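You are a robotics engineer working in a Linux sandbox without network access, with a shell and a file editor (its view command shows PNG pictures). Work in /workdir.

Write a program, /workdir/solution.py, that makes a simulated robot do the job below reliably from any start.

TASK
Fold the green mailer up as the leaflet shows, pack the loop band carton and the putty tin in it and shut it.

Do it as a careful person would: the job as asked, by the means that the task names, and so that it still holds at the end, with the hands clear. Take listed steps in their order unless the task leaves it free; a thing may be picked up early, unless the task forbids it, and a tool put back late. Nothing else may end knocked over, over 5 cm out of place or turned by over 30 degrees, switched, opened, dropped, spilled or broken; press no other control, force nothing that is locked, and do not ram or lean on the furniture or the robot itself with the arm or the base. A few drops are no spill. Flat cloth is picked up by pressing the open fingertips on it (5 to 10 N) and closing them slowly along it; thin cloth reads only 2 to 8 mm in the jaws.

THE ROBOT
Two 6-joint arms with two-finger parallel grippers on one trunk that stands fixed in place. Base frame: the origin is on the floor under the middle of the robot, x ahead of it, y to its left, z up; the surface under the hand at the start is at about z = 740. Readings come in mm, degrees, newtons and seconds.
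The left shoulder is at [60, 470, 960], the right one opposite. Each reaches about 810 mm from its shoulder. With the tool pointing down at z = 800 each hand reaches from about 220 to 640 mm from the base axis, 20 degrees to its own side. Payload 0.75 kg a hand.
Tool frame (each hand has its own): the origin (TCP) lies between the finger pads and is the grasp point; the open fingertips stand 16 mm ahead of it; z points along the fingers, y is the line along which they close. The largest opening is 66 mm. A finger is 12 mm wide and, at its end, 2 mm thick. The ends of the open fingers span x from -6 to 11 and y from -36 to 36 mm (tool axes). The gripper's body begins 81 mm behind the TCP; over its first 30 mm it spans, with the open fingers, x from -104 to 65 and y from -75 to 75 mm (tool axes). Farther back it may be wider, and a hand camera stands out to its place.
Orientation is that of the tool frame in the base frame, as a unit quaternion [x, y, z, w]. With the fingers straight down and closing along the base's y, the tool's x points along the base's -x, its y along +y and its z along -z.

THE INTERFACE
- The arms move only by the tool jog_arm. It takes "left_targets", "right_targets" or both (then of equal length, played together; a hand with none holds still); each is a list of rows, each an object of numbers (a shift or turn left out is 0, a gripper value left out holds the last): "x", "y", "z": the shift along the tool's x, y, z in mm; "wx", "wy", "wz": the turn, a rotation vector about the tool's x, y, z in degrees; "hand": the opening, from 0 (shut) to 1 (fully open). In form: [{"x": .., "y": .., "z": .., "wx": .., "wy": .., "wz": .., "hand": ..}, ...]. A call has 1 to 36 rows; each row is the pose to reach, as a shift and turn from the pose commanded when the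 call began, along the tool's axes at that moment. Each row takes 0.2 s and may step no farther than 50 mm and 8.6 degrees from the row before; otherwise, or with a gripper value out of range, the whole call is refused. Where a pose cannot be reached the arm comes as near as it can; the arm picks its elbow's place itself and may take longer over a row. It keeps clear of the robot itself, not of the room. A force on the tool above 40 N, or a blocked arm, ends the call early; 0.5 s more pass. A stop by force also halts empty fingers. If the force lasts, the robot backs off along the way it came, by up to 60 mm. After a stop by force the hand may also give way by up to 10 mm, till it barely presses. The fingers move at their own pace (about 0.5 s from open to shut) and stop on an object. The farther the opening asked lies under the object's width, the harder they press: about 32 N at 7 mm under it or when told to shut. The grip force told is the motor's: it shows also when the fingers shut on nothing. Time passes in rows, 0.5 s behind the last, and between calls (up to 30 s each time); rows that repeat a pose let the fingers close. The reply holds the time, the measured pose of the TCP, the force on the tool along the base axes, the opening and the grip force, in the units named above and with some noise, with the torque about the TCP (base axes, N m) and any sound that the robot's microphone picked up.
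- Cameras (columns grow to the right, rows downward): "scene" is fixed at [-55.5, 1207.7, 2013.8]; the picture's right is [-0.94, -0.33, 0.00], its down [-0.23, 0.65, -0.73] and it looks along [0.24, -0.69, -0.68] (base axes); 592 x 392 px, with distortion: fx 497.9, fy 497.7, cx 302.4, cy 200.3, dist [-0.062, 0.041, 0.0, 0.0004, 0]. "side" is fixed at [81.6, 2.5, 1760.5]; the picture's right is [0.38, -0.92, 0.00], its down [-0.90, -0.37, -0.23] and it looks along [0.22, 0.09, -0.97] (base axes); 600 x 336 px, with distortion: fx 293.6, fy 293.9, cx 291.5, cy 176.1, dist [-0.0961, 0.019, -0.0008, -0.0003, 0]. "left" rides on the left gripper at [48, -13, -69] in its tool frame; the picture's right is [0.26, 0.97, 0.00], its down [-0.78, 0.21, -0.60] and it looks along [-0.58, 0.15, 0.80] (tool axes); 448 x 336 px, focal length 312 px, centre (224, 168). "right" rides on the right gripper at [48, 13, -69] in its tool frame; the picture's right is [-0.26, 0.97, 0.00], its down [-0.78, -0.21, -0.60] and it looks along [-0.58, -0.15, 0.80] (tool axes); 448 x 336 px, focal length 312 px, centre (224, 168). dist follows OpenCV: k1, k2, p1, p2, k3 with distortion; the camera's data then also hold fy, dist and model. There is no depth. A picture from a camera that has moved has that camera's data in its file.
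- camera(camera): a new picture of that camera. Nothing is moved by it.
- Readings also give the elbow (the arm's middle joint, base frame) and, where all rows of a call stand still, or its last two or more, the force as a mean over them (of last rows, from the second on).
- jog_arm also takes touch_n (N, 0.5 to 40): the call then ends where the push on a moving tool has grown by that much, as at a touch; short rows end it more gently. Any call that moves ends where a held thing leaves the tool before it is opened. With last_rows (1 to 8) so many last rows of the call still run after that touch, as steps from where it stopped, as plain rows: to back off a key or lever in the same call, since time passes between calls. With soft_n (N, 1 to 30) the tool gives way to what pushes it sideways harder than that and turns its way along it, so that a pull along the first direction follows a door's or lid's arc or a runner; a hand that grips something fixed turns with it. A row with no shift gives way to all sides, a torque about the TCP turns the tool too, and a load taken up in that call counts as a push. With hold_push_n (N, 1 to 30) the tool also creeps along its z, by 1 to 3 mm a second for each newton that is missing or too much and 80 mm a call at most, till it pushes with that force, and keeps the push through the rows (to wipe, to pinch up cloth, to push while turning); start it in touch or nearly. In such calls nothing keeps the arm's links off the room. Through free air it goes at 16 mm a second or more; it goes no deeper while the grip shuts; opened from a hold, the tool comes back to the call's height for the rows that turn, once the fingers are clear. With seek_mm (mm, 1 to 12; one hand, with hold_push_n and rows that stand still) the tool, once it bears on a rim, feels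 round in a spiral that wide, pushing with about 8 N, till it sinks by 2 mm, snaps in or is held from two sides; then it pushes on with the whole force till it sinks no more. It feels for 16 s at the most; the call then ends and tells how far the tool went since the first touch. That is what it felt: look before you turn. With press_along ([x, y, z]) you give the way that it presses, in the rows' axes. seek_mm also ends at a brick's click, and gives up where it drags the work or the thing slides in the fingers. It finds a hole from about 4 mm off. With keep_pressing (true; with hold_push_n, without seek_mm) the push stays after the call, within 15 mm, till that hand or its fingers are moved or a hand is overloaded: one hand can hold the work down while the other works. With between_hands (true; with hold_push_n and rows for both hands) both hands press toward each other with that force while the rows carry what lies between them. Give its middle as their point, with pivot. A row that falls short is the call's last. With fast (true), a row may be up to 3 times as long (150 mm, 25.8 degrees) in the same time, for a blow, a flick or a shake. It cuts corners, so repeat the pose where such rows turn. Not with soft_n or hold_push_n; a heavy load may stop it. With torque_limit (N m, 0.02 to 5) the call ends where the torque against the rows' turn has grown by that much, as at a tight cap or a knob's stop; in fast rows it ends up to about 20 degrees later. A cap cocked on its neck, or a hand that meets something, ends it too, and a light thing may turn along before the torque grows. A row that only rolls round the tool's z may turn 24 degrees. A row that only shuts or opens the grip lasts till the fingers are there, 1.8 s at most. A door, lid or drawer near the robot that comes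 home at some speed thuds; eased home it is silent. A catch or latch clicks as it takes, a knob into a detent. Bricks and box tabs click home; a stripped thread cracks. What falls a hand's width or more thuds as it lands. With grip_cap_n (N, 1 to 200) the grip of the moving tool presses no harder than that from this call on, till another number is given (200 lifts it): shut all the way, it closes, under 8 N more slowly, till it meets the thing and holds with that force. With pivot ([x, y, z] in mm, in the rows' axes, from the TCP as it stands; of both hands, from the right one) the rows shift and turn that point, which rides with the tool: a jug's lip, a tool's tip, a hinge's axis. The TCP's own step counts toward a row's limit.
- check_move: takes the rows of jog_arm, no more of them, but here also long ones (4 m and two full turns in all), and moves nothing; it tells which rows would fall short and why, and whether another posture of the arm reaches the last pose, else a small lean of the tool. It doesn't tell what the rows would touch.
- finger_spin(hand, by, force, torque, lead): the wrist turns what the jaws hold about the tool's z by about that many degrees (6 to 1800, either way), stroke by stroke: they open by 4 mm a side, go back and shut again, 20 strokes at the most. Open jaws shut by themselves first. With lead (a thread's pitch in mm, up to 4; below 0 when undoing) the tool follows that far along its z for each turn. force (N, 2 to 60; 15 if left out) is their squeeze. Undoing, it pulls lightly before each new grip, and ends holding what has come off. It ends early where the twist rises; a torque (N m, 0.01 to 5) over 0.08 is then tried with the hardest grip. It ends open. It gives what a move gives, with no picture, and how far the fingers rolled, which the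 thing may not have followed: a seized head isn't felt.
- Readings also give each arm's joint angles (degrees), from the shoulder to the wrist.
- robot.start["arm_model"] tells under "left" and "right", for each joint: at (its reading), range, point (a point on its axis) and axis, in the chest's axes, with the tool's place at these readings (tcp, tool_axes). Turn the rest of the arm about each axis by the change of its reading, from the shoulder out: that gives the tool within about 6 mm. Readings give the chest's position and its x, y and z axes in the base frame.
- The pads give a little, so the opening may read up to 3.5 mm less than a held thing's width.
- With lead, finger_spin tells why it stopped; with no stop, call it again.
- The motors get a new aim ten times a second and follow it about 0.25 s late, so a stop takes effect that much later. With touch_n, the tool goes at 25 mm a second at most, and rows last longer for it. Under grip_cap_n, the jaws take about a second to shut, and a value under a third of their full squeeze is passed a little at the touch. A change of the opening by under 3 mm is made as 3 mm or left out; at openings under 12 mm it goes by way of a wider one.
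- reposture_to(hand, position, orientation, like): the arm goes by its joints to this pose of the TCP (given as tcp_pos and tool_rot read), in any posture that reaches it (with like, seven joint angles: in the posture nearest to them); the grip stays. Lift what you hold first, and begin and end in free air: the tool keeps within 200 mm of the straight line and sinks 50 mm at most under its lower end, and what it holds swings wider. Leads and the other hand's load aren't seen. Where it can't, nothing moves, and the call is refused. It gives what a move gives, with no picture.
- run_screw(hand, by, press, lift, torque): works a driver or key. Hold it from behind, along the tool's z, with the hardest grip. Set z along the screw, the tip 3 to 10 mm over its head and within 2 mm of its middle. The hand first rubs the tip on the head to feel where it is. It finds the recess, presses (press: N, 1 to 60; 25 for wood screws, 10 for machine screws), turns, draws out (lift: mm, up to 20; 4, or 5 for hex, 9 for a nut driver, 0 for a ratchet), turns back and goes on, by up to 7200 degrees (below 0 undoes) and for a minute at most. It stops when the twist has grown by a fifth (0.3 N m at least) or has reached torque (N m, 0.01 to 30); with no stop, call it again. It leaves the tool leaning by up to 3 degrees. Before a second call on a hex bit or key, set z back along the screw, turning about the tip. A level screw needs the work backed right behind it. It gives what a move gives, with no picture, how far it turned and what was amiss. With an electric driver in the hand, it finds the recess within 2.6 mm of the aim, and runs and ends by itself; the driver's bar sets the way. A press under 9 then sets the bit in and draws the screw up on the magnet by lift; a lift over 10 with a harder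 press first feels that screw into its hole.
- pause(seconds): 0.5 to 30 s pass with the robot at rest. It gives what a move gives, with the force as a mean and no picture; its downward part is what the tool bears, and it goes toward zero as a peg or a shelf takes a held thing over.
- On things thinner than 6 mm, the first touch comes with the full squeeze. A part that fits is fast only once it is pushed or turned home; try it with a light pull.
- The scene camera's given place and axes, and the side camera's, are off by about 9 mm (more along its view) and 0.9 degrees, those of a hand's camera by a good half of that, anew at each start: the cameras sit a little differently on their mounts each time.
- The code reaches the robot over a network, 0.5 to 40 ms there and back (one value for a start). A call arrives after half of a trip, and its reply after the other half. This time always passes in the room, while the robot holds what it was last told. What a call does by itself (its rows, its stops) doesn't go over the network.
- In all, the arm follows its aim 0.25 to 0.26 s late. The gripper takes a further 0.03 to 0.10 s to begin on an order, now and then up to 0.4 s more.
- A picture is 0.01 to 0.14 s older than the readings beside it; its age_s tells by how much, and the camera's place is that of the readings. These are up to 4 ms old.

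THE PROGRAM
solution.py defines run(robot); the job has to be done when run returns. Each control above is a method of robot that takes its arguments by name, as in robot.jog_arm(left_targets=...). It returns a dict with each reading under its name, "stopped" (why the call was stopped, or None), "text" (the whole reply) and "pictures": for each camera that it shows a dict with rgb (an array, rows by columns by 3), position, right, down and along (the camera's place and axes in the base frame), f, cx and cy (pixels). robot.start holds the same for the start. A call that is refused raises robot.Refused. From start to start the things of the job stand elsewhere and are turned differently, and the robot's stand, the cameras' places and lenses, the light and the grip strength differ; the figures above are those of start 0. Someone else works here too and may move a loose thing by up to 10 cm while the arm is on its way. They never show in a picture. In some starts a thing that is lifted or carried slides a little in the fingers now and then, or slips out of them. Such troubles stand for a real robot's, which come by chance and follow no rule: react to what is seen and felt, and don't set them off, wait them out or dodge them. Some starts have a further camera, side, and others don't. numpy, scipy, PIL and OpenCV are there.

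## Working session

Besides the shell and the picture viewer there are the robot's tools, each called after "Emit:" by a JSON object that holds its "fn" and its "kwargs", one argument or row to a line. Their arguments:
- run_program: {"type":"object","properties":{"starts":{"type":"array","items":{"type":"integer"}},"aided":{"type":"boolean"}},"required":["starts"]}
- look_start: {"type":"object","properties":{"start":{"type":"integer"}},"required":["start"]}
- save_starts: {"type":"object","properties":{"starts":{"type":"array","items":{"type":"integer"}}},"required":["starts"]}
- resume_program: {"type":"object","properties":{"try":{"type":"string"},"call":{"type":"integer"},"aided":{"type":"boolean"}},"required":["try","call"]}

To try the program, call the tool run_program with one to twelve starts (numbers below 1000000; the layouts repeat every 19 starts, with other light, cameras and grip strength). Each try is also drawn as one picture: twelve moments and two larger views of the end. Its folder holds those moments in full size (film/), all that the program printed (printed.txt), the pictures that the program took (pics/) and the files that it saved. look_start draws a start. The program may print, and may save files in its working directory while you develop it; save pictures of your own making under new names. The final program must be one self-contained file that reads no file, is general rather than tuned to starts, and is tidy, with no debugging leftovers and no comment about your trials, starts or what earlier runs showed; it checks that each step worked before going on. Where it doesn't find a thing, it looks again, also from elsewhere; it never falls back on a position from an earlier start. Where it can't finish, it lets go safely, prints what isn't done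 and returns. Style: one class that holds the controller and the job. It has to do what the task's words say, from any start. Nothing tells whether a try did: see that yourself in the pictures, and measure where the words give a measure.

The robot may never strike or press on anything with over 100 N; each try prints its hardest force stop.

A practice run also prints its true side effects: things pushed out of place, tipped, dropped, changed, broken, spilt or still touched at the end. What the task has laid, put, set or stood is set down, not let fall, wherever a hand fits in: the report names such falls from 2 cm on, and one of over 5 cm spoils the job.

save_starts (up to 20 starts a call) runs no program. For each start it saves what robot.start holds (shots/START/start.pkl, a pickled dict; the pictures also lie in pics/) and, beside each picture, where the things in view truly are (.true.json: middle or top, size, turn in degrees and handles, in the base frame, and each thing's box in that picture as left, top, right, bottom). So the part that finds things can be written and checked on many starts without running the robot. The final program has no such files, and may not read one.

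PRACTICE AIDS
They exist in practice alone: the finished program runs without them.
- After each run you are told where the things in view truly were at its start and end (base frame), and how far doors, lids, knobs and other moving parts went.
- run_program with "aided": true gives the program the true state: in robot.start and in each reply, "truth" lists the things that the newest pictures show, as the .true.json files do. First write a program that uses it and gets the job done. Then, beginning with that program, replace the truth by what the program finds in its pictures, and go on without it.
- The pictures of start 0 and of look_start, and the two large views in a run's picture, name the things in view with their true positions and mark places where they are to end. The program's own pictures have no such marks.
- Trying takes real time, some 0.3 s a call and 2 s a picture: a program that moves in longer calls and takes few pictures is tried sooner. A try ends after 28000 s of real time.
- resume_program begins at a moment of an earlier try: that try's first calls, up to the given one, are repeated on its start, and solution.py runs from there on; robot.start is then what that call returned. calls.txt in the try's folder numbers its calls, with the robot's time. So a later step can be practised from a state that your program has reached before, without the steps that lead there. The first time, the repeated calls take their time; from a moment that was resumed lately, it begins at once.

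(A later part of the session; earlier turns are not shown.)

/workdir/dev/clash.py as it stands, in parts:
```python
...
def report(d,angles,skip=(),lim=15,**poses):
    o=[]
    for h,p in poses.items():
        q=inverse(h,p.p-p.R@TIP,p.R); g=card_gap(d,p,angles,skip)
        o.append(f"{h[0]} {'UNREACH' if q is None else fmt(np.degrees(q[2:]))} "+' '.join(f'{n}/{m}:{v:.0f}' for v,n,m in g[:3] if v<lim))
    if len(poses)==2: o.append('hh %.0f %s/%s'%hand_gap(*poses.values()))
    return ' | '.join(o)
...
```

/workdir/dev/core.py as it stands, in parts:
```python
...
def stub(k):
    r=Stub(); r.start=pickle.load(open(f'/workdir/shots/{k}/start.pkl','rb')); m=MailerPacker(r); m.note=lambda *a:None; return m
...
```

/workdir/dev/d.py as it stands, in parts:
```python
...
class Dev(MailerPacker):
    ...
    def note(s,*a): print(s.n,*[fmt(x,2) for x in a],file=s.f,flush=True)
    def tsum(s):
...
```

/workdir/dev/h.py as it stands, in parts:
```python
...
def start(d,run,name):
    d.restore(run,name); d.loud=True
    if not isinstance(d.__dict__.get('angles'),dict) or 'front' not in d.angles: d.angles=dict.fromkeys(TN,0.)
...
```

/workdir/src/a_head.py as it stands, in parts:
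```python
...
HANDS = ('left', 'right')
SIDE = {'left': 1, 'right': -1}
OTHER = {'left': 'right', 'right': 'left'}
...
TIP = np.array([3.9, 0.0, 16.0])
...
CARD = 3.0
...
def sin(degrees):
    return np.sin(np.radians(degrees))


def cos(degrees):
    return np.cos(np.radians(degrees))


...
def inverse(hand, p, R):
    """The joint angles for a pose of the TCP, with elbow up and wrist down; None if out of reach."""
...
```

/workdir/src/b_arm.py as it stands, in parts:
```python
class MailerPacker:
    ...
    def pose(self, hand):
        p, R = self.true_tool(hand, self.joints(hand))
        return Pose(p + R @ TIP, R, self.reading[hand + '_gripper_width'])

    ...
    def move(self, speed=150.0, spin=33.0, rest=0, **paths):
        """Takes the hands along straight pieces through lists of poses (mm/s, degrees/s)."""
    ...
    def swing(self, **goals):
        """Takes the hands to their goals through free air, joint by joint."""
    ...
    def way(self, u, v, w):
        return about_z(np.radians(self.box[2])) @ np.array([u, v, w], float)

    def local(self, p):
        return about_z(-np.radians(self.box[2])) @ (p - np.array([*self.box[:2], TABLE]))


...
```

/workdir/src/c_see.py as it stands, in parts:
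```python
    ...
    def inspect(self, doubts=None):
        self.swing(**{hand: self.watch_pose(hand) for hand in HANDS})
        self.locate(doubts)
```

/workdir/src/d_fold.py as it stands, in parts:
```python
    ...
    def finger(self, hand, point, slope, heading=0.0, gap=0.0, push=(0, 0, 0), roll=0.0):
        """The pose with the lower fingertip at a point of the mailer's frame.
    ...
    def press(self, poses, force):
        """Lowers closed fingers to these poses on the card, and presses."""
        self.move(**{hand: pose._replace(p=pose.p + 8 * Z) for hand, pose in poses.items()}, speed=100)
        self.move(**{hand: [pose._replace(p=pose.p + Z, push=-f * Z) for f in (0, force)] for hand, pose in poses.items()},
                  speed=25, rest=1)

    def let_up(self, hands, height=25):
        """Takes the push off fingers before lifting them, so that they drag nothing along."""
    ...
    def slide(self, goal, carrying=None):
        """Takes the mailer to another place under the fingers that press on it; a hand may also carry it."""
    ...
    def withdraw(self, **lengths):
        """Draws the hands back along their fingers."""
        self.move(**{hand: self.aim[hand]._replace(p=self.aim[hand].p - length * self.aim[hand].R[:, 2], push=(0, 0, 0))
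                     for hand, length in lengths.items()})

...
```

```bash
cd /workdir; cat src/d_fold.py dev/d.py dev/h.py dev/clash.py dev/core.py dev/e22.py dev/mk2.sh dev/last.sh dev/mont.py dev/v1.py
```

```text
    # ---------------------------------------------------------------- ways to hold and to fold

    def finger(self, hand, point, slope, heading=0.0, gap=0.0, push=(0, 0, 0), roll=0.0):
        """The pose with the lower fingertip at a point of the mailer's frame.

        The hand comes from its own side, sloping down, turned toward the lid by heading. Its camera
        is on the side of the front wall, unless it is rolled about the fingers.
        """
        level = self.way(sin(heading), -SIDE[hand] * cos(heading), 0)
        fingers, upward = cos(slope) * level - sin(slope) * Z, sin(slope) * level + cos(slope) * Z
        R = tool_axes(fingers, SIDE[hand] * np.cross(Z, -level)) @ turn(SIDE[hand] * roll * Z)
        return Pose(self.at(*point) + upward * gap / 2, R, gap, self.way(*push))

    def carried(self, pose, name, before, after):
        """The pose that a hand takes when the panel that it holds goes from one set of angles to another."""
        (R0, shift0), (R1, shift1) = folded(name, before), folded(name, after)
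        frame = about_z(np.radians(self.box[2]))
        return pose._replace(p=self.at(*R1 @ R0.T @ (self.local(pose.p) - shift0) + shift1),
                             R=frame @ R1 @ R0.T @ frame.T @ pose.R)

    def press(self, poses, force):
        """Lowers closed fingers to these poses on the card, and presses."""
        self.move(**{hand: pose._replace(p=pose.p + 8 * Z) for hand, pose in poses.items()}, speed=100)
        self.move(**{hand: [pose._replace(p=pose.p + Z, push=-f * Z) for f in (0, force)] for hand, pose in poses.items()},
                  speed=25, rest=1)

    def let_up(self, hands, height=25):
        """Takes the push off fingers before lifting them, so that they drag nothing along."""
        paths = {}
        for hand in hands:
            aim = self.aim[hand]
            free = aim._replace(p=np.append(self.pose(hand).p[:2], aim.p[2]), push=(0, 0, 0))
            self.aim[hand] = free._replace(push=(0, 0, aim.push[2]))
            paths[hand] = [self.aim[hand], free, free, free._replace(p=free.p + height * Z)]
        self.move(**paths, speed=80)

    def slide(self, goal, carrying=None):
        """Takes the mailer to another place under the fingers that press on it; a hand may also carry it."""
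        start, aims = self.box.copy(), dict(self.aim)
        paths = {hand: [] for hand in HANDS}
        for t in np.linspace(0, 1, 7):
            box = start + t * (goal - start)
            R = about_z(np.radians(box[2] - start[2]))
            for hand, aim in aims.items():
                p = np.append(box[:2], TABLE) + R @ (aim.p - np.append(start[:2], TABLE))
                paths[hand].append(aim._replace(p=p, R=R @ aim.R))
        for hand, path in paths.items():
            drags = [unit(b.p - a.p + 1e-9) * TABLE_FRICTION * -a.push[2] for a, b in zip(path, path[1:])]
            paths[hand] = [pose._replace(push=pose.push + drag) for pose, drag in zip(path, drags[:1] + drags)] + path[-1:]
        self.move(**paths, speed=60, spin=15, rest=1)
        self.box = np.array(goal, float)

    def pry(self, hand, edge, heading, radius, holder):
        """Lifts a flat panel's edge by friction, far enough for its crease to keep it off the table.

        An upright finger stands beside the edge, and the other hand slides the blank against it.
        """
        helper = OTHER[hand]
        inward = np.array([sin(heading), -SIDE[hand] * cos(heading), 0])
        stand = np.array([*edge, 0]) - 3.5 * inward

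        def lifter(inset, height, force=0.0, down=0.0):
            return self.finger(hand, stand + inset * inward + height * Z, 80, heading, OPENING, force * inward - down * Z)

        self.swing(**{hand: lifter(0, 80), helper: holder._replace(p=holder.p + 80 * Z)})
        self.move(**{hand: lifter(0, 8), helper: holder._replace(p=holder.p + 8 * Z)}, speed=100)
        self.move(**{hand: [lifter(0, 0.5), lifter(0, 0.5, down=3)]}, speed=20, rest=1)
        self.press({helper: holder}, 12)
        held = self.aim[helper]
        held = held._replace(p=held.p - self.way(*4 * inward))
        self.move(**{helper: held._replace(push=held.push - self.way(*5 * inward))}, speed=5, rest=2)
        self.move(**{hand: [lifter(2, 0.5, 4, 2)] * 2})
        for angle in (6, 15, 28, 42):
            self.move(**{hand: lifter(2 + radius * (1 - cos(angle)), radius * sin(angle), 4)}, speed=30)
        self.move(**{hand: self.aim[hand]._replace(push=(0, 0, 0)), helper: held}, rest=1)
        self.move(**{hand: self.aim[hand]._replace(p=self.aim[hand].p - self.way(*25 * inward))}, speed=25)
        self.box[:2] -= self.way(*3.5 * inward)[:2]

    def under(self, name, edge, angles, face, depth):
        """Where a fingertip is when a panel's edge bears on the finger, depth away from the tip.

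        face is how steep that side of the finger is; a steeper panel bears on the tip itself.
        """
        R, shift = folded(name, angles)
        outward = np.array([*PANELS[name].outward, 0.0])
        along = R @ outward
        if along @ outward > cos(face) and along[2] >= -0.5:
            along = cos(face) * outward + sin(face) * Z
        return R @ np.array([*edge, 0.0]) + shift - depth * along
    def withdraw(self, **lengths):
        """Draws the hands back along their fingers."""
        self.move(**{hand: self.aim[hand]._replace(p=self.aim[hand].p - length * self.aim[hand].R[:, 2], push=(0, 0, 0))
                     for hand, length in lengths.items()})

    # ---------------------------------------------------------------- the steps of the leaflet

    def shift_blank(self, goal):
        poses = {hand: self.finger(hand, (60, 75 * SIDE[hand], CARD), 58) for hand in HANDS}
        self.swing(**{hand: pose._replace(p=pose.p + 80 * Z) for hand, pose in poses.items()})
        self.press(poses, 7)
        self.slide(np.array(goal, float))
        self.let_up(HANDS, 60)

    def raise_back(self):
        """Takes the lid by a wing and with it bends the back wall far over, so that it stays upright."""
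        fingers = -(sin(20) * X + cos(20) * Y)
        flat = Pose(self.at(*np.array([212, 140.7, CARD / 2]) + 16 * fingers),
                    tool_axes(self.way(*fingers), self.way(1, 0, 0)), 0.0)
        home = self.box.copy()

        def grip(back, wing):
            box, self.box = self.box, home
            local = self.carried(flat, 'left wing', {}, {'left wing': wing, 'back': back, 'lid': 2})
            p, R = self.local(local.p), about_z(np.radians(box[2] - home[2])) @ local.R
            self.box = box
            return Pose(self.at(*p), R, 0.0)

        taken = grip(0, 42)
        upward = taken.R[:, 1] * np.sign(taken.R[2, 1])
        entry = [Pose(self.at(212 + 0.36 * (v - 140), v, w) + 17 * upward, taken.R, 34.0)
                 for v, w in ((160, 70), (150, 12), (143, 3.5), (132, 4.5))]
        holder = self.finger('right', (-30, -140, CARD), 45, 10)
        self.swing(left=entry[0], right=holder._replace(p=holder.p + 70 * Z))
        self.press({'right': holder}, 12)
        self.move(left=entry[1], speed=80)
        self.move(left=entry[2:] + [taken._replace(gap=34.0)], speed=25)
        self.move(left=taken, rest=4)
        self.move(left=[grip(*a) for a in ((8, 40), (20, 35), (35, 28), (50, 20), (65, 12))], speed=60, spin=25)
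        self.slide(np.array([395.0, 0, 0]))
        for back in (80, 95, 110, 125, 135, 145):
            self.move(left=grip(back, 5), speed=60, spin=25)
        self.shot('side', 'scene')
        self.reading = self.robot.pause(seconds=15)
        self.move(left=[grip(back, 5) for back in (130, 115, 100, 86)], speed=60, spin=25)
        self.move(left=self.aim['left']._replace(gap=40.0), rest=3)
        self.withdraw(left=60)
        self.let_up(['right'], 50)
        self.angles.update({'back': 84, 'left wing': 15})

    def raise_front(self):
        def pusher(angle, depth=11.0, off=0.0):
            tip = self.under('front', (-124.1, -30), {'front': angle}, 65, depth) - off * X
            return self.finger('left', np.append(tip[:2], max(tip[2], 1.5)), 70, 90, 40)

        now = self.angles['front']
        holder = self.finger('right', (0, -135, CARD), 45, 10)
        ready = pusher(now, off=12)
        self.swing(left=ready._replace(p=ready.p + 80 * Z), right=holder._replace(p=holder.p + 70 * Z))
        self.press({'right': holder}, 14)
        self.move(left=ready, speed=80)
        for angle in (now, now + 10, 35, 50, 65):
            self.move(left=pusher(angle, off=-2.5), speed=30)
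        for angle in (80, 100, 120, 135, 150):
            self.move(left=pusher(angle), speed=40)
        self.shot('side')
        self.reading = self.robot.pause(seconds=15)
        self.move(left=[pusher(angle) for angle in (135, 120, 105, 90, 75)], speed=40)
        self.withdraw(left=50)
        self.let_up(['right'], 70)
        self.angles['front'] = 88


import pickle, time, traceback
class Spy:
    def __init__(s,robot,dev): s._r=robot; s._d=dev; s.start=robot.start; s.Refused=robot.Refused
    def __getattr__(s,name):
        def call(**kw):
            r=getattr(s._r,name)(**kw); s._d.seen(name,kw,r); return r
        return call
def fmt(v,d=0):
    if isinstance(v,(np.ndarray,list,tuple)): return ','.join(fmt(t,d) for t in v)
    if isinstance(v,(float,np.floating)): return f'{v:.{d}f}'
    return str(v)
class Dev(MailerPacker):
    def __init__(s,robot):
        s.f=open('log.txt','w'); s.rec=[]; s.n=0; s.tag=''; s.loud=False; s.ta={}; s.truth=robot.start.get('truth'); s.snaps={}; s.tbox=None
        if 'arm_model' in robot.start and len(robot.start.get('pictures',{}))>2: MailerPacker.__init__(s,Spy(robot,s))
        else: s.robot=Spy(robot,s); s.reading=robot.start
    def note(s,*a): print(s.n,*[fmt(x,2) for x in a],file=s.f,flush=True)
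    def tsum(s):
        t=s.truth or []; o=[]
        for x in t:
            n=x['name']
            if n=='green mailer': s.tbox=np.array([*x['centre'][:2],x['yaw']+90.]); o.append('@%d,%d,%d y%d t%d'%(*x['centre'],x['yaw']+90,x['tilt']))
            elif 'now' in x:
                k=''.join(w[0] for w in n.split()[2:]).upper(); s.ta[k]=x['now']
                if abs(x['now'])>0.5: o.append(k+':%g'%x['now'])
        return ' '.join(sorted(o))
    def seen(s,name,kw,r):
        s.n+=1
        if 'truth' in r: s.truth=r['truth']
        d=dict(kind='cam' if name=='camera' else name,n=s.n,tag=s.tag,cam=kw.get('camera'),reply=dict(r),state={k:v for k,v in s.reading.items() if k not in('pictures','text','truth')},box=None if s.box is None else s.box.copy(),errors={h:e.copy() for h,e in s.errors.items()})
        s.rec.append(d); t=s.tsum()
        if name=='camera' and s.loud: s.note('cam',kw['camera'],s.tag,t)
    def play(s,plan):
        ok=MailerPacker.play(s,plan); r=s.reading
        extra=[l[:110] for l in r['text'].split('\n') if not l.startswith(('t:','left_','right_','chest','left joints allow','right joints allow','truth','stop'))]
        s.rec[-1]['cmd']=dict(s.command); s.rec[-1]['aim']={h:tuple(a) for h,a in s.aim.items()}
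        if s.loud or not ok or extra:
            o=[]
            for h,rows in plan.items():
                a=rows[-1][0]; p=s.pose(h); B=about_z(-np.radians(s.box[2])) if s.box is not None else np.eye(3)
                o.append(f"{h[0]} {fmt(s.local(a.p)) if s.box is not None else ''} e {fmt(B@(p.p-a.p),1)} F {fmt(B@r[h+'_ft_force'])} g{p.gap:.0f}")
            s.note(s.tag,' | '.join(o),(r['stopped'] or '')[:60],*extra,s.tsum())
        return ok
    def shot(s,*cams,tag=None):
        if tag is not None: s.tag=tag
        for c in cams: s.robot.camera(camera=c)
    SKIP=('robot','f','rec','snaps','reading','truth','ta')
    def snap(s,name):
        st={k:v for k,v in s.__dict__.items() if k not in s.SKIP}; st['aim']={h:tuple(a) for h,a in s.aim.items()}
        pickle.dump(st,open(f'snap_{name}.pkl','wb')); s.note('SNAP',name)
    def restore(s,run,name):
        st=pickle.load(open(f'/workdir/runs/{run}/snap_{name}.pkl','rb')); s.__dict__.update(st); s.aim={h:Pose(*a) for h,a in st['aim'].items()}
def finger(d,uvw,f,inward,gap,push=(0,0,0),cam=-1):
    """pose with the outer finger's inner tip edge at uvw; inward = way toward the other finger"""
    z=unit(d.way(*f)); y=d.way(*inward); y=unit(y-z*(y@z)); R=tool_axes(z,cam*np.cross(y,z))
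    return Pose(d.at(*uvw)+y*gap/2,R,gap,d.way(*push))
def run(robot):
    d=Dev(robot)
    try: main(d)
    except Exception: d.note(traceback.format_exc()[-700:])
    finally: pickle.dump(d.rec,open('rec.pkl','wb'))
TN={'front':'FW','back':'BW','lid':'L','flap':'TF'}
for _h in HANDS:
    for _a,_b in (('front ear','FE'),('back ear','BE'),('wall','OW'),('rim','WT'),('lining','IW'),('wing','LW')): TN[_h+' '+_a]=_h[0].upper()+_b
def sync(d):
    d.shot('side'); d.note('sync',d.tbox-d.box,d.tsum()); d.box=d.tbox.copy(); d.angles={k:d.ta.get(v,0.) for k,v in TN.items()}
def wait(d,s): d.reading=d.robot.pause(seconds=s); d.note('waited',d.tsum())
def _located(s,doubts,left,share):
    s.tsum(); s.note('LOC',s.box,'vs',s.tbox,'share',share,' '.join(f"{TN[k]}={s.angles[k]:.1f}~{left[k]:.1f}({s.ta.get(TN[k])})" for k in doubts))
Dev.located=_located
def start(d,run,name):
    d.restore(run,name); d.loud=True
    if not isinstance(d.__dict__.get('angles'),dict) or 'front' not in d.angles: d.angles=dict.fromkeys(TN,0.)
_mr=MailerPacker.motor_rows
def _motor_rows(s,hand,poses):
    worst=min((min(g for g in card_gap(s,p,s.angles) if g[1]!='finger') for p in poses[::2]+poses[-1:]))
    hh=min(hand_gap(p,s.aim[OTHER[hand]]) for p in poses[-1:])
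    if worst[0]<10: s.note('  CLASH',hand,*worst)
    return _mr(s,hand,poses)
Dev.motor_rows=_motor_rows
def _grid(lo,hi,n=4):
    g=np.stack(np.meshgrid(*[np.linspace(a,b,max(2,int((b-a)/14)+1)) for a,b in zip(lo,hi)]),-1).reshape(-1,3)
    return g[(np.isclose(g,lo)|np.isclose(g,hi)).any(1)]
_PARTS=[(n,_grid(*p)) for n,p in zip(('rail','cam','housing','motor'),HAND_PARTS)]
def hand_points(pose):
    f=[]
    for z in np.arange(0,-82,-8.):
        t=16-z; k=min(t,26)/26; e=max(0,t-26)/71
        for x in (-1-8.6*k-8*e,4,8.9+5.6*k+5*e):
            for y in (2.2*k+2*e,1.7+10.6*k+14*e):
                for s in (-1,1): f.append((x,s*((pose.gap or 0)/2+y),z))
    return [(n,pose.p+(P-TIP)@pose.R.T) for n,P in _PARTS+[('finger',np.array(f))]]
_SD=ndimage.distance_transform_edt(np.pad(SHEET[::4,::4]==0,60,constant_values=True))
def card_gap(d,pose,angles,skip=()):
    out=[]
    T,S=shaped(angles)
    for n,P in hand_points(pose):
        L=(P-[*d.box[:2],TABLE])@about_z(np.radians(d.box[2]))
        out.append((L[:,2].min(),n,'table')); out.append((np.maximum(P[:,0]-STAND_FRONT,P[:,2]-STAND_TOP).min(),n,'stand'))
        for k,name in enumerate(PANELS):
            if n=='finger' and name in skip: continue
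            q=(L-S[k])@T[k]; c=np.clip(q,BOUNDS[k,0],BOUNDS[k,1]); ij=np.int32(c[:,:2]-SHEET_CORNER+60.5)
            out.append((np.hypot(np.linalg.norm(q-c,axis=1),_SD[ij[:,1],ij[:,0]]).min(),n,name))
    return sorted(o for o in out if not(o[1]=='finger' and o[2]=='table' and 'table' in skip))
def hand_gap(a,b):
    from scipy.spatial import cKDTree
    return min((cKDTree(P).query(Q)[0].min(),n,m) for n,P in hand_points(a) for m,Q in hand_points(b))
def report(d,angles,skip=(),lim=15,**poses):
    o=[]
    for h,p in poses.items():
        q=inverse(h,p.p-p.R@TIP,p.R); g=card_gap(d,p,angles,skip)
        o.append(f"{h[0]} {'UNREACH' if q is None else fmt(np.degrees(q[2:]))} "+' '.join(f'{n}/{m}:{v:.0f}' for v,n,m in g[:3] if v<lim))
    if len(poses)==2: o.append('hh %.0f %s/%s'%hand_gap(*poses.values()))
    return ' | '.join(o)
def jmargin(h,p):
    q=inverse(h,p.p-p.R@TIP,p.R)
    if q is None: return -50
    q=np.degrees(q); return min(q[2]-35,q[4]-8,126-q[4],175-abs(q[3]),175-abs(q[5]),70-q[1])
import pickle,sys,json,glob
exec(''.join(open(f).read() for f in sorted(glob.glob('/workdir/src/*.py'))))
exec(open('/workdir/dev/d.py').read())
sys.path.insert(0,'/workdir/dev')
from mont import load
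np.set_printoptions(precision=1,suppress=True,linewidth=200)
class Stub:
    Refused=Exception
def stub(k):
    r=Stub(); r.start=pickle.load(open(f'/workdir/shots/{k}/start.pkl','rb')); m=MailerPacker(r); m.note=lambda *a:None; return m
def truth(k):
    o={}
    for f in glob.glob(f'/workdir/shots/{k}/pics/*.true.json'):
        j=json.load(open(f))
        for x in (j['things'] if isinstance(j,dict) else j): o.setdefault(x['name'],x)
    return o
exec(open('/workdir/dev/clash.py').read())
def trial(d,hand,edge,heading,radius,holder,name,slope=80,F=4,step=2,top=26,speed=10,pics=(),gap=66,roll=0):
    helper=OTHER[hand]; inward=np.array([sin(heading),-SIDE[hand]*cos(heading),0]); stand=np.array([*edge,0])-3.5*inward
    def L(inset,h,f=0.,down=0.): return d.finger(hand,stand+inset*inward+h*Z,slope,heading,gap,f*inward-down*Z,roll)
    d.swing(**{hand:L(0,80),helper:holder._replace(p=holder.p+80*Z)})
    d.move(**{hand:L(0,8)},speed=100); d.move(**{hand:[L(0,.5),L(0,.5,down=3)]},speed=20,rest=1)
    d.press({helper:holder},14); held=d.aim[helper]; held=held._replace(p=held.p-d.way(*4*inward))
    d.move(**{helper:held._replace(push=held.push-d.way(*5*inward))},speed=5,rest=2)
    d.move(**{hand:[L(1,.5,F,2)]*2})
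    def tip():
        p=d.pose(hand); y=p.R[:,1]*np.sign(p.R[2,1]); t=d.local(p.p-y*gap/2)-stand; return t@inward,t[2],np.degrees(np.arcsin(p.R[2,0]))
    o=['%.1f,%.1f r%.1f'%tip()]; w0=tip()[1]
    for k,h in enumerate(np.arange(2+step,top,step)):
        i=1+radius-np.sqrt(radius**2-h*h); d.move(**{hand:L(i,h,F)},speed=speed); t=tip(); a=d.ta.get(name,0)
        o.append('%.1f:%.1f'%(t[1]-w0,radius*sin(a)-(t[1]-w0)))
        if k in pics: d.shot(hand,tag=o[-1])
        if radius*sin(a)<t[1]-w0-4: break
    d.note(f'TRIAL s{slope} F{F} step{step}:',' '.join(o))
    d.move(**{hand:d.aim[hand]._replace(push=(0,0,0)),helper:held},rest=1)
    d.move(**{hand:d.aim[hand]._replace(p=d.aim[hand].p-d.way(*15*inward))},speed=25)
    d.let_up([helper],70); d.withdraw(**{hand:70}); d.inspect({'front':15})
def main(d):
    start(d,'030_start16','back'); d.loud=False; d.inspect({'back':10,'lid':10,'left wing':10})
    for kw in (dict(F=4,pics=range(9),top=20),dict(F=8,top=20),dict(F=2,top=20),dict(F=4,slope=72,top=20)):
        trial(d,'left',(-124.1,78),90,62.6,d.finger('right',(-30,10,3),65,0,roll=180),'FW',**kw)
        if d.angles['front']>3: break
#!/bin/sh
cd /workdir; cat src/*.py dev/d.py dev/clash.py "$@" > solution.py; python3 -m py_compile solution.py
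#!/bin/bash
# prints the log of the newest run from line $1 on
cd /workdir; R=$(ls -d runs/* | tail -1); echo $R; paste -s $R/log.txt | sed 's/\t>>/ >>/g; s/\t/\n/g; s/  */ /g' | tail -n +${1:-1} | cut -c1-${2:-260}
import sys,pickle,cv2,numpy as np,glob
# mont.py run [n n n] : montage of the recorded pictures
def load(run):
    run=str(run); n,_,st=run.partition(':'); g=sorted(glob.glob(f'/workdir/runs/{int(n):03d}_start{st or "*"}'))[0]
    f=glob.glob(g+'/**/rec.pkl',recursive=True)[0]
    return pickle.load(open(f,'rb'))
if __name__=='__main__':
    a=sys.argv[1:]; sc=1.0; cols=3; out='a'
    o=[x for x in a if '=' in x]; a=[x for x in a if '=' not in x]; cams=None; crop=None
    for x in o:
        k,v=x.split('=')
        if k=='s': sc=float(v)
        if k=='c': cols=int(v)
        if k=='o': out=v
        if k=='cam': cams=v.split(',')
        if k=='crop': crop=[int(t) for t in v.split(',')]
    rec=load(a[0]); ns=[]
    for x in a[1:]:
        if '-' in x: p,q=x.split('-'); ns+=list(range(int(p),int(q)+1))
        else: ns.append(int(x))
    ims=[]
    for r in rec:
        if r['kind']=='cam' and (not ns or r['n'] in ns) and (not cams or r['cam'] in cams):
            im=r['reply']['pictures'][r['cam']]['rgb'][:,:,::-1]
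            if r['cam'] in('left','right'): im=im[::-1,::-1]
            if crop: im=im[crop[1]:crop[3],crop[0]:crop[2]]
            im=cv2.resize(im,None,fx=sc,fy=sc,interpolation=cv2.INTER_CUBIC if sc>1 else cv2.INTER_AREA).copy()
            cv2.putText(im,f"{r['n']} {r['cam']} {r['tag']}",(4,16),0,0.55,(0,0,255),2); ims.append(im)
    H=max(i.shape[0] for i in ims); W=max(i.shape[1] for i in ims); cols=min(cols,len(ims))
    M=np.zeros((H*((len(ims)+cols-1)//cols),W*cols,3),np.uint8)
    for k,i in enumerate(ims): M[H*(k//cols):H*(k//cols)+i.shape[0],W*(k%cols):W*(k%cols)+i.shape[1]]=i
    cv2.imwrite(f'/workdir/dev/{out}.png',M); print(M.shape)
exec(open('/workdir/dev/core.py').read())
import time
def dev_from(run,name):
    d=stub(16); st=pickle.load(open(f'/workdir/runs/{run}/snap_{name}.pkl','rb')); d.__dict__.update(st); d.angles=dict.fromkeys(list(PANELS)[1:],0.); return d
def pic(d,r):
    d.reading=r['state']; h=r['cam']; return d.prepared(r['reply']['pictures'][h],h,d.joints(h))
def draw(d,p,box,angles,s=2):
    im=cv2.resize(p['rgb'][:,:,::-1],None,fx=s,fy=s,interpolation=cv2.INTER_CUBIC).copy()
    w,px,n,sh=d.match_edges(p,box,shaped(angles),3)
    for a,t in zip(px,sh): cv2.circle(im,tuple(np.int32((a+.5)*s-.5)),1,(255,0,0) if abs(t)<1.5 else (0,0,255),-1)
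    return im[::-1,::-1] if p['hand'] in HANDS else im
```

View /workdir/start0/pics/000_scene.png

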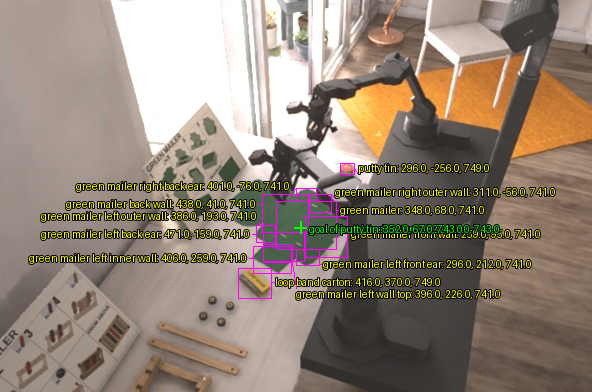

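```bash
cd /workdir; cat > dev/e23.py <<'EOF'
def trial(d,hand,edge,heading,radius,holder,name,slope=80,F=4,top=14,speed=30,gap=66,roll=0,back=4):
    helper=OTHER[hand]; inward=np.array([sin(heading),-SIDE[hand]*cos(heading),0]); stand=np.array([*edge,0])-3.5*inward
    def L(inset,h,f=0.,down=0.): return d.finger(hand,stand+inset*inward+h*Z,slope,heading,gap,f*inward-down*Z,roll)
    d.swing(**{hand:L(0,60),helper:holder._replace(p=holder.p+60*Z)})
    d.move(**{hand:L(0,8),helper:holder._replace(p=holder.p+8*Z)},speed=100); d.move(**{hand:[L(0,.5),L(0,.5,down=3)]},speed=20,rest=1)
    d.press({helper:holder},14); held0=d.aim[helper]; held=held0._replace(p=held0.p-d.way(*4*inward))
    d.move(**{helper:held._replace(push=held.push-d.way(*5*inward))},speed=5,rest=2)
    d.move(**{hand:[L(1,.5,F,2)]*2})
    def tip():
        p=d.pose(hand); y=p.R[:,1]*np.sign(p.R[2,1]); t=d.local(p.p-y*gap/2)-stand; return t@inward,t[2]
    o=['%.1f,%.1f'%tip()]; w0=tip()[1]
    d.move(**{hand:[L(1+radius-np.sqrt(radius**2-h*h),h,F) for h in (top/2,top)]},speed=speed); t=tip(); a=d.ta.get(name,0)
    o.append('%.1f,%.1f lag %.1f'%(t[0],t[1]-w0,radius*sin(a)-(t[1]-w0)))
    d.reading=d.robot.pause(seconds=2); d.tsum(); o.append('then %.1f'%(radius*sin(d.ta.get(name,0))-(tip()[1]-w0)))
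    d.note(f'TRIAL s{slope} F{F} v{speed}:',' '.join(o))
    d.move(**{hand:d.aim[hand]._replace(push=(0,0,0)),helper:held},rest=1)
    d.move(**{hand:d.aim[hand]._replace(p=d.aim[hand].p-d.way(*5*inward)),helper:[held0._replace(p=held0.p+d.way(*(back-4)*inward),push=held0.push+d.way(*5*inward)),held0._replace(p=held0.p+d.way(*(back-4)*inward))]},speed=25)
    d.let_up([helper],70); d.withdraw(**{hand:70}); d.inspect({'front':15})
def main(d):
    start(d,'030_start16','back'); d.loud=False; d.inspect({'back':10,'lid':10,'left wing':10})
    poses={h:d.finger(h,(0,130*SIDE[h],CARD),50) for h in HANDS}
    d.swing(**{h:p._replace(p=p.p+80*Z) for h,p in poses.items()}); d.press(poses,7); d.slide(np.array([420.,0,0])); d.let_up(HANDS,60); d.inspect()
    for kw in (dict(slope=72),dict(slope=65),dict(slope=58),dict(slope=72,F=2),dict(slope=65,F=2),dict(slope=80),dict(slope=65,F=7),dict(slope=72,F=7),dict(slope=50)):
        trial(d,'left',(-124.1,78),90,62.6,d.finger('right',(-30,10,3),65,0,roll=180),'FW',**kw)
        if d.angles['front']>3: break
EOF
sh dev/mk2.sh dev/h.py dev/e23.py; echo ok
```

```text
ok
```

Emit:
{"fn": "resume_program", "kwargs": {
  "try": "030_start16",
  "call": 92,
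  "aided": true
}}

```text
start 16: the program ran to its end; ended at 198 s after 27 calls; force stops 0; side effects: none; picture: runs/033_start16/film.png
truly, at the start (base frame, mm): green mailer middle [311.0, -11.0, 741.0], turned -88.0 degrees; loop band carton middle [234.0, 358.0, 749.0], turned -5.0 degrees; green mailer inside top [315.0, -11.0, 743.0], turned -88.0 degrees; putty tin middle [430.0, -255.0, 749.0], turned 87.0 degrees; green mailer right outer wall middle [314.0, -141.0, 741.0], turned to 0.0 degrees (shut 90.0, open 0.0); green mailer right back ear middle [406.0, -131.0, 741.0], turned to 0.0 degrees (shut 90.0, open 0.0); green mailer right wall top middle [315.0, -176.0, 741.0], turned to 0.0 degrees (shut 90.0, open 0.0); green mailer back wall middle [404.0, -8.0, 741.0], turned to -0.0 degrees (shut 90.0, open 0.0); green mailer right inner wall middle [316.0, -210.0, 741.0], turned to 0.0 degrees (shut 90.0, open 0.0); green mailer right front ear middle [222.0, -136.0, 741.0], turned to -0.0 degrees (shut 90.0, open 0.0); green mailer front wall middle [218.0, -13.0, 741.0], turned to 0.0 degrees (shut 90.0, open 0.0); green mailer left outer wall middle [307.0, 119.0, 741.0], turned to 0.0 degrees (shut 90.0, open 0.0); green mailer left wall top middle [306.0, 154.0, 741.0], turned to 0.0 degrees (shut 90.0, open 0.0); green mailer left back ear middle [399.0, 114.0, 741.0], turned to 0.0 degrees (shut 90.0, open 0.0); green mailer left inner wall middle [305.0, 188.0, 741.0], turned to 0.0 degrees (shut 90.0, open 0.0); green mailer right lid wing middle [499.0, -116.0, 741.0], turned to 0.0 degrees (shut 90.0, open 0.0)
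truly, at the end (base frame, mm): green mailer middle [411.0, -2.0, 741.0], turned -90.0 degrees; loop band carton middle [234.0, 358.0, 749.0], turned -5.0 degrees; green mailer inside top [415.0, -2.0, 743.0], turned -90.0 degrees; putty tin middle [431.0, -263.0, 749.0], turned 88.0 degrees; green mailer right front ear middle [319.0, -124.0, 742.0], turned to 1.1 degrees (shut 90.0, open 0.0); green mailer left front ear middle [320.0, 120.0, 742.0], turned to 0.0 degrees (shut 90.0, open 0.0); green mailer left lid wing middle [490.0, 107.0, 864.0], turned to 13.2 degrees (shut 90.0, open 0.0); green mailer right lid wing middle [494.0, -113.0, 863.0], turned to 1.0 degrees (shut 90.0, open 0.0); green mailer right wall top middle [410.0, -167.0, 742.0], turned to 0.3 degrees (shut 90.0, open 0.0); green mailer right outer wall middle [410.0, -132.0, 742.0], turned to 0.1 degrees (shut 90.0, open 0.0); green mailer left wall top middle [412.0, 162.0, 742.0], turned to 0.3 degrees (shut 90.0, open 0.0); green mailer left outer wall middle [412.0, 128.0, 742.0], turned to 0.0 degrees (shut 90.0, open 0.0); green mailer right inner wall middle [410.0, -202.0, 742.0], turned to -0.1 degrees (shut 90.0, open 0.0); green mailer left inner wall middle [412.0, 197.0, 742.0], turned to 0.0 degrees (shut 90.0, open 0.0); green mailer front wall middle [318.0, -2.0, 742.0], turned to 0.7 degrees (shut 90.0, open 0.0); green mailer tuck flap middle [507.0, -3.0, 949.0], turned to 0.2 degrees (shut 90.0, open 0.0)
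truly, parts that move: green mailer right outer wall turns from 90 (shut) to 0 (open) degrees: 0 at the start, 0 to 0.1 on the way, 0.1 at the end; green mailer right back ear turns from 90 (shut) to 0 (open) degrees: 0 at the start, -1.2 to 0 on the way, -1.2 at the end; green mailer right wall top turns from 90 (shut) to 0 (open) degrees: 0 at the start, 0 to 0.6 on the way, 0.3 at the end; green mailer back wall turns from 90 (shut) to 0 (open) degrees: -0 at the start, -0 to 78.9 on the way, 76.8 at the end; green mailer right inner wall turns from 90 (shut) to 0 (open) degrees: 0 at the start, -0.1 to 0 on the way, -0.1 at the end; green mailer right front ear turns from 90 (shut) to 0 (open) degrees: -0 at the start, -0 to 1.3 on the way, 1.1 at the end; green mailer front wall turns from 90 (shut) to 0 (open) degrees: 0 at the start, 0 to 0.7 on the way, 0.7 at the end; green mailer left outer wall turns from 90 (shut) to 0 (open) degrees: 0 at the start, 0 to 0.1 on the way, 0 at the end
```

```bash
cd /workdir; bash dev/last.sh 1 170
```

```text
runs/033_start16
95 LOC 393.76,4.49,-1.14 vs 389.00,0.00,-1.00 share 0.79 BW=77.2~0.7(None) LLW=14.4~1.9(13.2) L=7.0~1.2(None)
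103 LOC 416.67,1.10,-0.31 vs 412.00,-3.00,0.00 share 0.77 BW=75.7~0.7(None) L=7.4~1.2(None) LLW=14.5~1.8(13.2)
112 TRIAL s72 F4 v30: 0.0,1.1 12.0,13.6 lag -12.9 then -13.9
119 LOC 415.68,2.17,-0.24 vs 411.00,-2.00,0.00 share 0.78 BW=74.7~0.7(76.8) L=7.7~1.2(5.4) LLW=14.7~1.9(13.2) FW=0.6~1.0(0.7)
119 ceback (most recent call last):
 File "solution.py", line 943, in run
 try: main(d)
 ~~~~^^^
 File "solution.py", line 1026, in main
 trial(d,'left',(-124.1,78),90,62.6,d.finger('right',(-30,10,3),65,0,roll=180),'FW',**kw)
 ~~~~~^^^^^^^^^^^^^^^^^^^^^^^^^^^^^^^^^^^^^^^^^^^^^^^^^^^^^^^^^^^^^^^^^^^^^^^^^^^^^^^^^^^
 File "solution.py", line 1006, in trial
 d.swing(**{hand:L(0,60),helper:holder._replace(p=holder.p+60*Z)})
 ~~~~~~~^^^^^^^^^^^^^^^^^^^^^^^^^^^^^^^^^^^^^^^^^^^^^^^^^^^^^^^^^^
 File "solution.py", line 436, in swing
 raise Failed(f'the {hand} hand cannot reach {np.round(goal.p).tolist()}')
<run_path>.Failed: the left hand cannot reach [318.0, 81.0, 814.0]
```

```bash
cd /workdir; cat > dev/t9.py <<'EOF'
exec(open('/workdir/dev/core.py').read())
d=stub(16); d.box=np.array([415.,0,0]); A={'back':82,'lid':5,'left wing':14}
for v in (78,20,-30):
  for s in (72,65,58):
    for roll in (0,180):
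        p=d.finger('left',(-127.6,v,0.5),s,90,66,roll=roll); q=inverse('left',p.p-p.R@TIP,p.R)
        print(v,s,roll,np.degrees(q),report(d,A,skip=('table','front','floor'),lim=25,left=p)[20:])
EOF
python3 dev/t9.py
```

```text
78 72 0 [ 63.7  35.4 100.1 -26.   39.3 173.1] ger/left front ear:18
78 72 180 [ 64.1  36.3  98.2 -25.5  40.3  -7.1] r/left front ear:19
78 65 0 [  66.8   34.8  103.   -38.6   38.5 -173.2] nger/left front ear:19 rail/stand:21
78 65 180 [ 67.2  35.7 101.  -37.8  39.4   6.1] r/left front ear:20 rail/stand:21
78 58 0 [  70.    35.   105.3  -51.    39.9 -159.7] il/stand:9 finger/left front ear:20
78 58 180 [ 70.4  35.8 103.4 -50.   40.7  19.3] /stand:9 finger/left front ear:20
20 72 0 [ 66.7  42.9  84.7 -22.7  47.4 171.5] 
20 72 180 [ 67.1  44.   82.4 -22.3  48.6  -8.8] 
20 65 0 [  69.6   42.1   87.7  -33.4   46.  -177.8] l/stand:21
20 65 180 [ 69.9  43.2  85.5 -32.8  47.2   1.6] tand:21
20 58 0 [  72.5   42.1   90.1  -44.1   46.5 -166.7] l/stand:9
20 58 180 [ 72.7  43.2  87.9 -43.3  47.5  12.4] stand:9
-30 72 0 [ 68.8  50.8  68.5 -20.4  55.7 169.7] 
-30 72 180 [ 69.1  52.3  65.6 -20.1  57.2 -10.6] 
-30 65 0 [ 71.5  49.8  71.9 -29.8  53.8 178.4] /stand:21
-30 65 180 [ 71.8  51.2  69.  -29.3  55.2  -2.2] stand:21
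-30 58 0 [  74.1   49.6   74.5  -39.4   53.5 -172.5] l/stand:9
-30 58 180 [ 74.4  50.9  71.7 -38.7  54.7   6.6] tand:9
```

```bash
cd /workdir; cat > dev/t9.py <<'EOF'
exec(open('/workdir/dev/core.py').read())
d=stub(16); d.box=np.array([415.,0,0]); A={'back':82,'lid':5,'left wing':14}
for v,hv in ((40,10),(40,-10),(60,10),(30,30),(50,30),(-20,-20)):
  for hu,hs,hh,hr in ((-10,50,0,180),(0,45,0,180),(-10,55,-10,180),(10,45,10,180),(-20,50,0,0)):
        p=d.finger('left',(-127.6,v,0.5),68,90,66,roll=180); h=d.finger('right',(hu,hv,3),hs,hh,roll=hr)
        print(v,hv,(hu,hs,hh,hr),report(d,A,skip=('table','front','floor','left front ear','right wall'),lim=20,left=p,right=h))
EOF
python3 dev/t9.py | cut -c1-150
```

```text
40 10 (-10, 50, 0, 180) l 90,-30,45,-2  | r 85,62,31,175 cam/back:11 cam/lid:15 cam/right wing:15 | hh 4 housing/housing
40 10 (0, 45, 0, 180) l 90,-30,45,-2  | r 85,73,33,163 cam/back:0 cam/lid:5 cam/right wing:5 | hh 3 housing/housing
40 10 (-10, 55, -10, 180) l 90,-30,45,-2  | r 76,46,41,-178 cam/lid:0 cam/back:1 cam/right wing:14 | hh 3 housing/housing
40 10 (10, 45, 10, 180) l 90,-30,45,-2  | r 88,81,24,163 cam/lid:2 cam/back:4 cam/right wing:11 | hh 5 housing/housing
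40 10 (-20, 50, 0, 0) l 90,-30,45,-2  | r 85,62,31,-6 housing/lid:0 housing/right wing:0 housing/back:4 | hh 28 rail/rail
40 -10 (-10, 50, 0, 180) l 90,-30,45,-2  | r 89,65,31,170 cam/back:11 cam/right back ear:13 cam/lid:15 | hh 6 housing/housing
40 -10 (0, 45, 0, 180) l 90,-30,45,-2  | r 89,76,33,158 cam/back:0 cam/right back ear:2 cam/lid:5 | hh 16 housing/housing
40 -10 (-10, 55, -10, 180) l 90,-30,45,-2  | r 81,48,40,178 cam/right wing:0 cam/lid:1 cam/back:1 | hh 7 housing/housing
40 -10 (10, 45, 10, 180) l 90,-30,45,-2  | r 92,85,25,158 cam/lid:2 cam/back:4 cam/right back ear:5 | hh 3 housing/housing
40 -10 (-20, 50, 0, 0) l 90,-30,45,-2  | r 90,65,31,-11 housing/lid:0 housing/right wing:0 housing/right back ear:6 | hh 28 housing/cam
60 10 (-10, 50, 0, 180) l 95,-31,42,-1  | r 85,62,31,175 cam/back:11 cam/lid:15 cam/right wing:15 | hh 6 housing/housing
60 10 (0, 45, 0, 180) l 95,-31,42,-1  | r 85,73,33,163 cam/back:0 cam/lid:5 cam/right wing:5 | hh 16 housing/housing
60 10 (-10, 55, -10, 180) l 95,-31,42,-1  | r 76,46,41,-178 cam/lid:0 cam/back:1 cam/right wing:14 | hh 7 housing/housing
60 10 (10, 45, 10, 180) l 95,-31,42,-1  | r 88,81,24,163 cam/lid:2 cam/back:4 cam/right wing:11 | hh 3 housing/housing
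60 10 (-20, 50, 0, 0) l 95,-31,42,-1  | r 85,62,31,-6 housing/lid:0 housing/right wing:0 housing/back:4 | hh 28 housing/cam
30 30 (-10, 50, 0, 180) l 87,-29,46,-2  | r 80,58,31,-180 cam/back:11 cam/lid:15 | hh 4 housing/housing
30 30 (0, 45, 0, 180) l 87,-29,46,-2  | r 81,70,32,168 cam/back:0 cam/lid:5 cam/right wing:10 | hh 3 housing/housing
30 30 (-10, 55, -10, 180) l 87,-29,46,-2  | r 71,44,42,-174 cam/lid:0 cam/back:1 | hh 3 housing/housing
30 30 (10, 45, 10, 180) l 87,-29,46,-2  | r 84,76,24,170 cam/lid:2 cam/back:4 cam/right wing:15 | hh 5 housing/housing
30 30 (-20, 50, 0, 0) l 87,-29,46,-2  | r 81,58,31,-0 housing/lid:0 housing/right wing:0 housing/back:4 | hh 8 finger/cam
50 30 (-10, 50, 0, 180) l 93,-30,43,-1  | r 80,58,31,-180 cam/back:11 cam/lid:15 | hh 4 housing/housing
50 30 (0, 45, 0, 180) l 93,-30,43,-1  | r 81,70,32,168 cam/back:0 cam/lid:5 cam/right wing:10 | hh 5 housing/housing
50 30 (-10, 55, -10, 180) l 93,-30,43,-1  | r 71,44,42,-174 cam/lid:0 cam/back:1 | hh 5 housing/housing
50 30 (10, 45, 10, 180) l 93,-30,43,-1  | r 84,76,24,170 cam/lid:2 cam/back:4 cam/right wing:15 | hh 3 housing/housing
50 30 (-20, 50, 0, 0) l 93,-30,43,-1  | r 81,58,31,-0 housing/lid:0 housing/right wing:0 housing/back:4 | hh 26 rail/rail
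-20 -20 (-10, 50, 0, 180) l 71,-26,54,-5  | r 91,66,31,167 cam/back:11 cam/right back ear:11 cam/lid:15 | hh 4 housing/housing
-20 -20 (0, 45, 0, 180) l 71,-26,54,-5  | r 91,77,34,156 cam/right back ear:0 cam/back:1 cam/lid:5 | hh 3 housing/housing
-20 -20 (-10, 55, -10, 180) l 71,-26,54,-5  | r 83,49,40,176 cam/right wing:0 cam/back:1 cam/lid:4 | hh 3 housing/housing
-20 -20 (10, 45, 10, 180) l 71,-26,54,-5  | r 94,86,26,155 cam/lid:2 cam/back:4 cam/right back ear:4 | hh 5 housing/housing
-20 -20 (-20, 50, 0, 0) l 71,-26,54,-5  | r 92,67,31,-13 housing/lid:0 housing/right wing:0 housing/right back ear:7 | hh 8 finger/cam
```

```bash
cd /workdir; cat > dev/t9.py <<'EOF'
exec(open('/workdir/dev/core.py').read())
d=stub(16); d.box=np.array([410.,0,0]); A={'back':82,'lid':5,'left wing':14}
def brace(hand,uv,slope,heading,roll):
    p=d.finger(hand,(*uv,3),slope,heading,0,roll=roll); return p._replace(gap=66.,p=p.p+5*cos(slope)*Z)
for v in (-30,0):
  for hu,hv,hs,hh,hr in ((0,-115,55,0,90),(0,-115,55,0,-90),(-15,-115,60,0,90),(-15,-115,60,0,-90),(-15,-115,70,0,90),(-15,-115,70,0,-90)):
        h=brace('right',(hu,hv),hs,hh,hr)
        p=d.finger('left',(-127.6,v,0.5),68,90,66,roll=180); p2=d.finger('left',(-15,v,28),68,90,0,roll=180)
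        print(v,(hu,hv,hs,hh,hr),report(d,A,skip=('table','front','floor','left front ear','right wall'),lim=20,left=p,right=h),'||',report(d,{**A,'front':150},skip=('table','front','floor','right wall'),lim=20,left=p2,right=h))
EOF
python3 dev/t9.py | cut -c1-290
```

```text
-30 (0, -115, 55, 0, 90) l 68,-25,56,-5  | r 103,61,33,-107 rail/right wing:13 finger/right back ear:15 finger/right wing:20 | hh 42 housing/rail || l 54,-23,61,-17  | r 103,61,33,-107 finger/right front ear:0 rail/right wing:13 finger/right back ear:15 | hh 3 housing/housing
-30 (0, -115, 55, 0, -90) l 68,-25,56,-5  | r 104,62,33,71 finger/right back ear:15 rail/right wing:19 | hh 47 housing/rail || l 54,-23,61,-17  | r 104,62,33,71 finger/right front ear:0 finger/right back ear:15 rail/right wing:19 | hh 8 housing/cam
-30 (-15, -115, 60, 0, 90) l 68,-25,56,-5  | r 104,51,31,-96 rail/right wing:14 finger/right front ear:15 | hh 25 housing/rail || l 54,-23,61,-17  | r 104,51,31,-96 finger/right front ear:4 rail/right wing:14 | hh 3 housing/housing
-30 (-15, -115, 60, 0, -90) l 68,-25,56,-5  | r 105,53,31,82 finger/right front ear:14 rail/right wing:16 | hh 30 housing/rail || l 54,-23,61,-17  | r 105,53,31,82 finger/right front ear:3 rail/right wing:16 | hh 5 housing/cam
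-30 (-15, -115, 70, 0, 90) l 68,-25,56,-5  | r 98,27,34,-71 rail/right wing:11 finger/right front ear:16 | hh 20 housing/rail || l 54,-23,61,-17  | r 98,27,34,-71 finger/right front ear:6 rail/right wing:11 | hh 2 motor/housing
-30 (-15, -115, 70, 0, -90) l 68,-25,56,-5  | r 99,28,34,107 rail/right wing:11 finger/right front ear:16 | hh 19 housing/rail || l 54,-23,61,-17  | r 99,28,34,107 finger/right front ear:5 rail/right wing:11 | hh 1 housing/motor
0 (0, -115, 55, 0, 90) l 79,-27,51,-3  | r 103,61,33,-107 rail/right wing:13 finger/right back ear:15 finger/right wing:20 | hh 60 housing/rail || l 66,-24,55,-16  | r 103,61,33,-107 finger/right front ear:0 rail/right wing:13 finger/right back ear:15 | hh 3 housing/housing
0 (0, -115, 55, 0, -90) l 79,-27,51,-3  | r 104,62,33,71 finger/right back ear:15 rail/right wing:19 | hh 67 housing/rail || l 66,-24,55,-16  | r 104,62,33,71 finger/right front ear:0 finger/right back ear:15 rail/right wing:19 | hh 20 housing/cam
0 (-15, -115, 60, 0, 90) l 79,-27,51,-3  | r 104,51,31,-96 rail/right wing:14 finger/right front ear:15 | hh 46 housing/rail || l 66,-24,55,-16  | r 104,51,31,-96 finger/right front ear:4 rail/right wing:14 | hh 2 housing/housing
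0 (-15, -115, 60, 0, -90) l 79,-27,51,-3  | r 105,53,31,82 finger/right front ear:14 rail/right wing:16 | hh 53 housing/rail || l 66,-24,55,-16  | r 105,53,31,82 finger/right front ear:3 rail/right wing:16 | hh 10 housing/cam
0 (-15, -115, 70, 0, 90) l 79,-27,51,-3  | r 98,27,34,-71 rail/right wing:11 finger/right front ear:16 | hh 30 housing/rail || l 66,-24,55,-16  | r 98,27,34,-71 finger/right front ear:6 rail/right wing:11 | hh 4 housing/housing
0 (-15, -115, 70, 0, -90) l 79,-27,51,-3  | r 99,28,34,107 rail/right wing:11 finger/right front ear:16 | hh 36 housing/rail || l 66,-24,55,-16  | r 99,28,34,107 finger/right front ear:5 rail/right wing:11 | hh 6 housing/cam
```

```bash
cd /workdir; cat > dev/e23.py <<'EOF'
def brace(d,hand,uv,slope,heading=0,roll=-90):
    p=d.finger(hand,(*uv,3),slope,heading,0,roll=roll); return p._replace(gap=66.,p=p.p+5*cos(slope)*Z)
def trial(d,hand,edge,heading,radius,name,slope=80,F=4,top=14,speed=30,gap=66,roll=0):
    inward=np.array([sin(heading),-SIDE[hand]*cos(heading),0]); stand=np.array([*edge,0])-3.5*inward
    def L(inset,h,f=0.,down=0.): return d.finger(hand,stand+inset*inward+h*Z,slope,heading,gap,f*inward-down*Z,roll)
    def tip():
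        p=d.pose(hand); y=p.R[:,1]*np.sign(p.R[2,1]); t=d.local(p.p-y*gap/2)-stand; return t@inward,t[2]
    d.move(**{hand:L(0,8)},speed=60); d.move(**{hand:[L(0,.5),L(0,.5,down=2)]},speed=20,rest=1)
    o=['%.1f,%.1f'%tip()]; w0=tip()[1]
    for dh in (-.5,0,.4,.8):
        d.move(**{hand:L(3.5,w0+dh,F,0)},speed=20,rest=1); o.append('%.1f,%.1f'%tip())
        if tip()[0]>2: break
    i0=tip()[0]; w1=tip()[1]
    d.move(**{hand:[L(i0+radius-np.sqrt(radius**2-h*h),w0+h,F) for h in (top/2,top)]},speed=speed); t=tip(); a=d.ta.get(name,0)
    o.append('| %.1f,%.1f lag %.1f'%(t[0],t[1]-w0,radius*sin(a)-(t[1]-w0)))
    d.reading=d.robot.pause(seconds=2); d.tsum(); o.append('then %.1f'%(radius*sin(d.ta.get(name,0))-(tip()[1]-w0)))
    d.note(f'TRIAL s{slope} F{F} v{speed}:',' '.join(o),d.tbox)
    d.move(**{hand:[L(i0,top),L(-3,top)]},speed=25)
def main(d):
    start(d,'030_start16','back'); d.loud=False; d.inspect({'back':10,'lid':10,'left wing':10})
    poses={h:d.finger(h,(0,130*SIDE[h],CARD),50) for h in HANDS}
    d.swing(**{h:p._replace(p=p.p+80*Z) for h,p in poses.items()}); d.press(poses,7); d.slide(np.array([420.,0,0])); d.let_up(HANDS,60); d.inspect()
    h=brace(d,'right',(0,-160),50)
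    d.swing(right=h._replace(p=h.p+60*Z),left=d.finger('left',(-128,-30,60),72,90,66,roll=180)); d.press({'right':h},16)
    for kw in (dict(slope=72),dict(slope=65),dict(slope=58),dict(slope=72,F=2.5),dict(slope=65,F=2.5),dict(slope=80),dict(slope=80,F=2.5),dict(slope=72,F=6),dict(slope=65,F=6)):
        trial(d,'left',(-124.1,-30),90,62.6,'FW',roll=180,**kw)
        if d.ta['FW']>3: break
EOF
sh dev/mk2.sh dev/h.py dev/e23.py; echo ok
```

```text
ok
```

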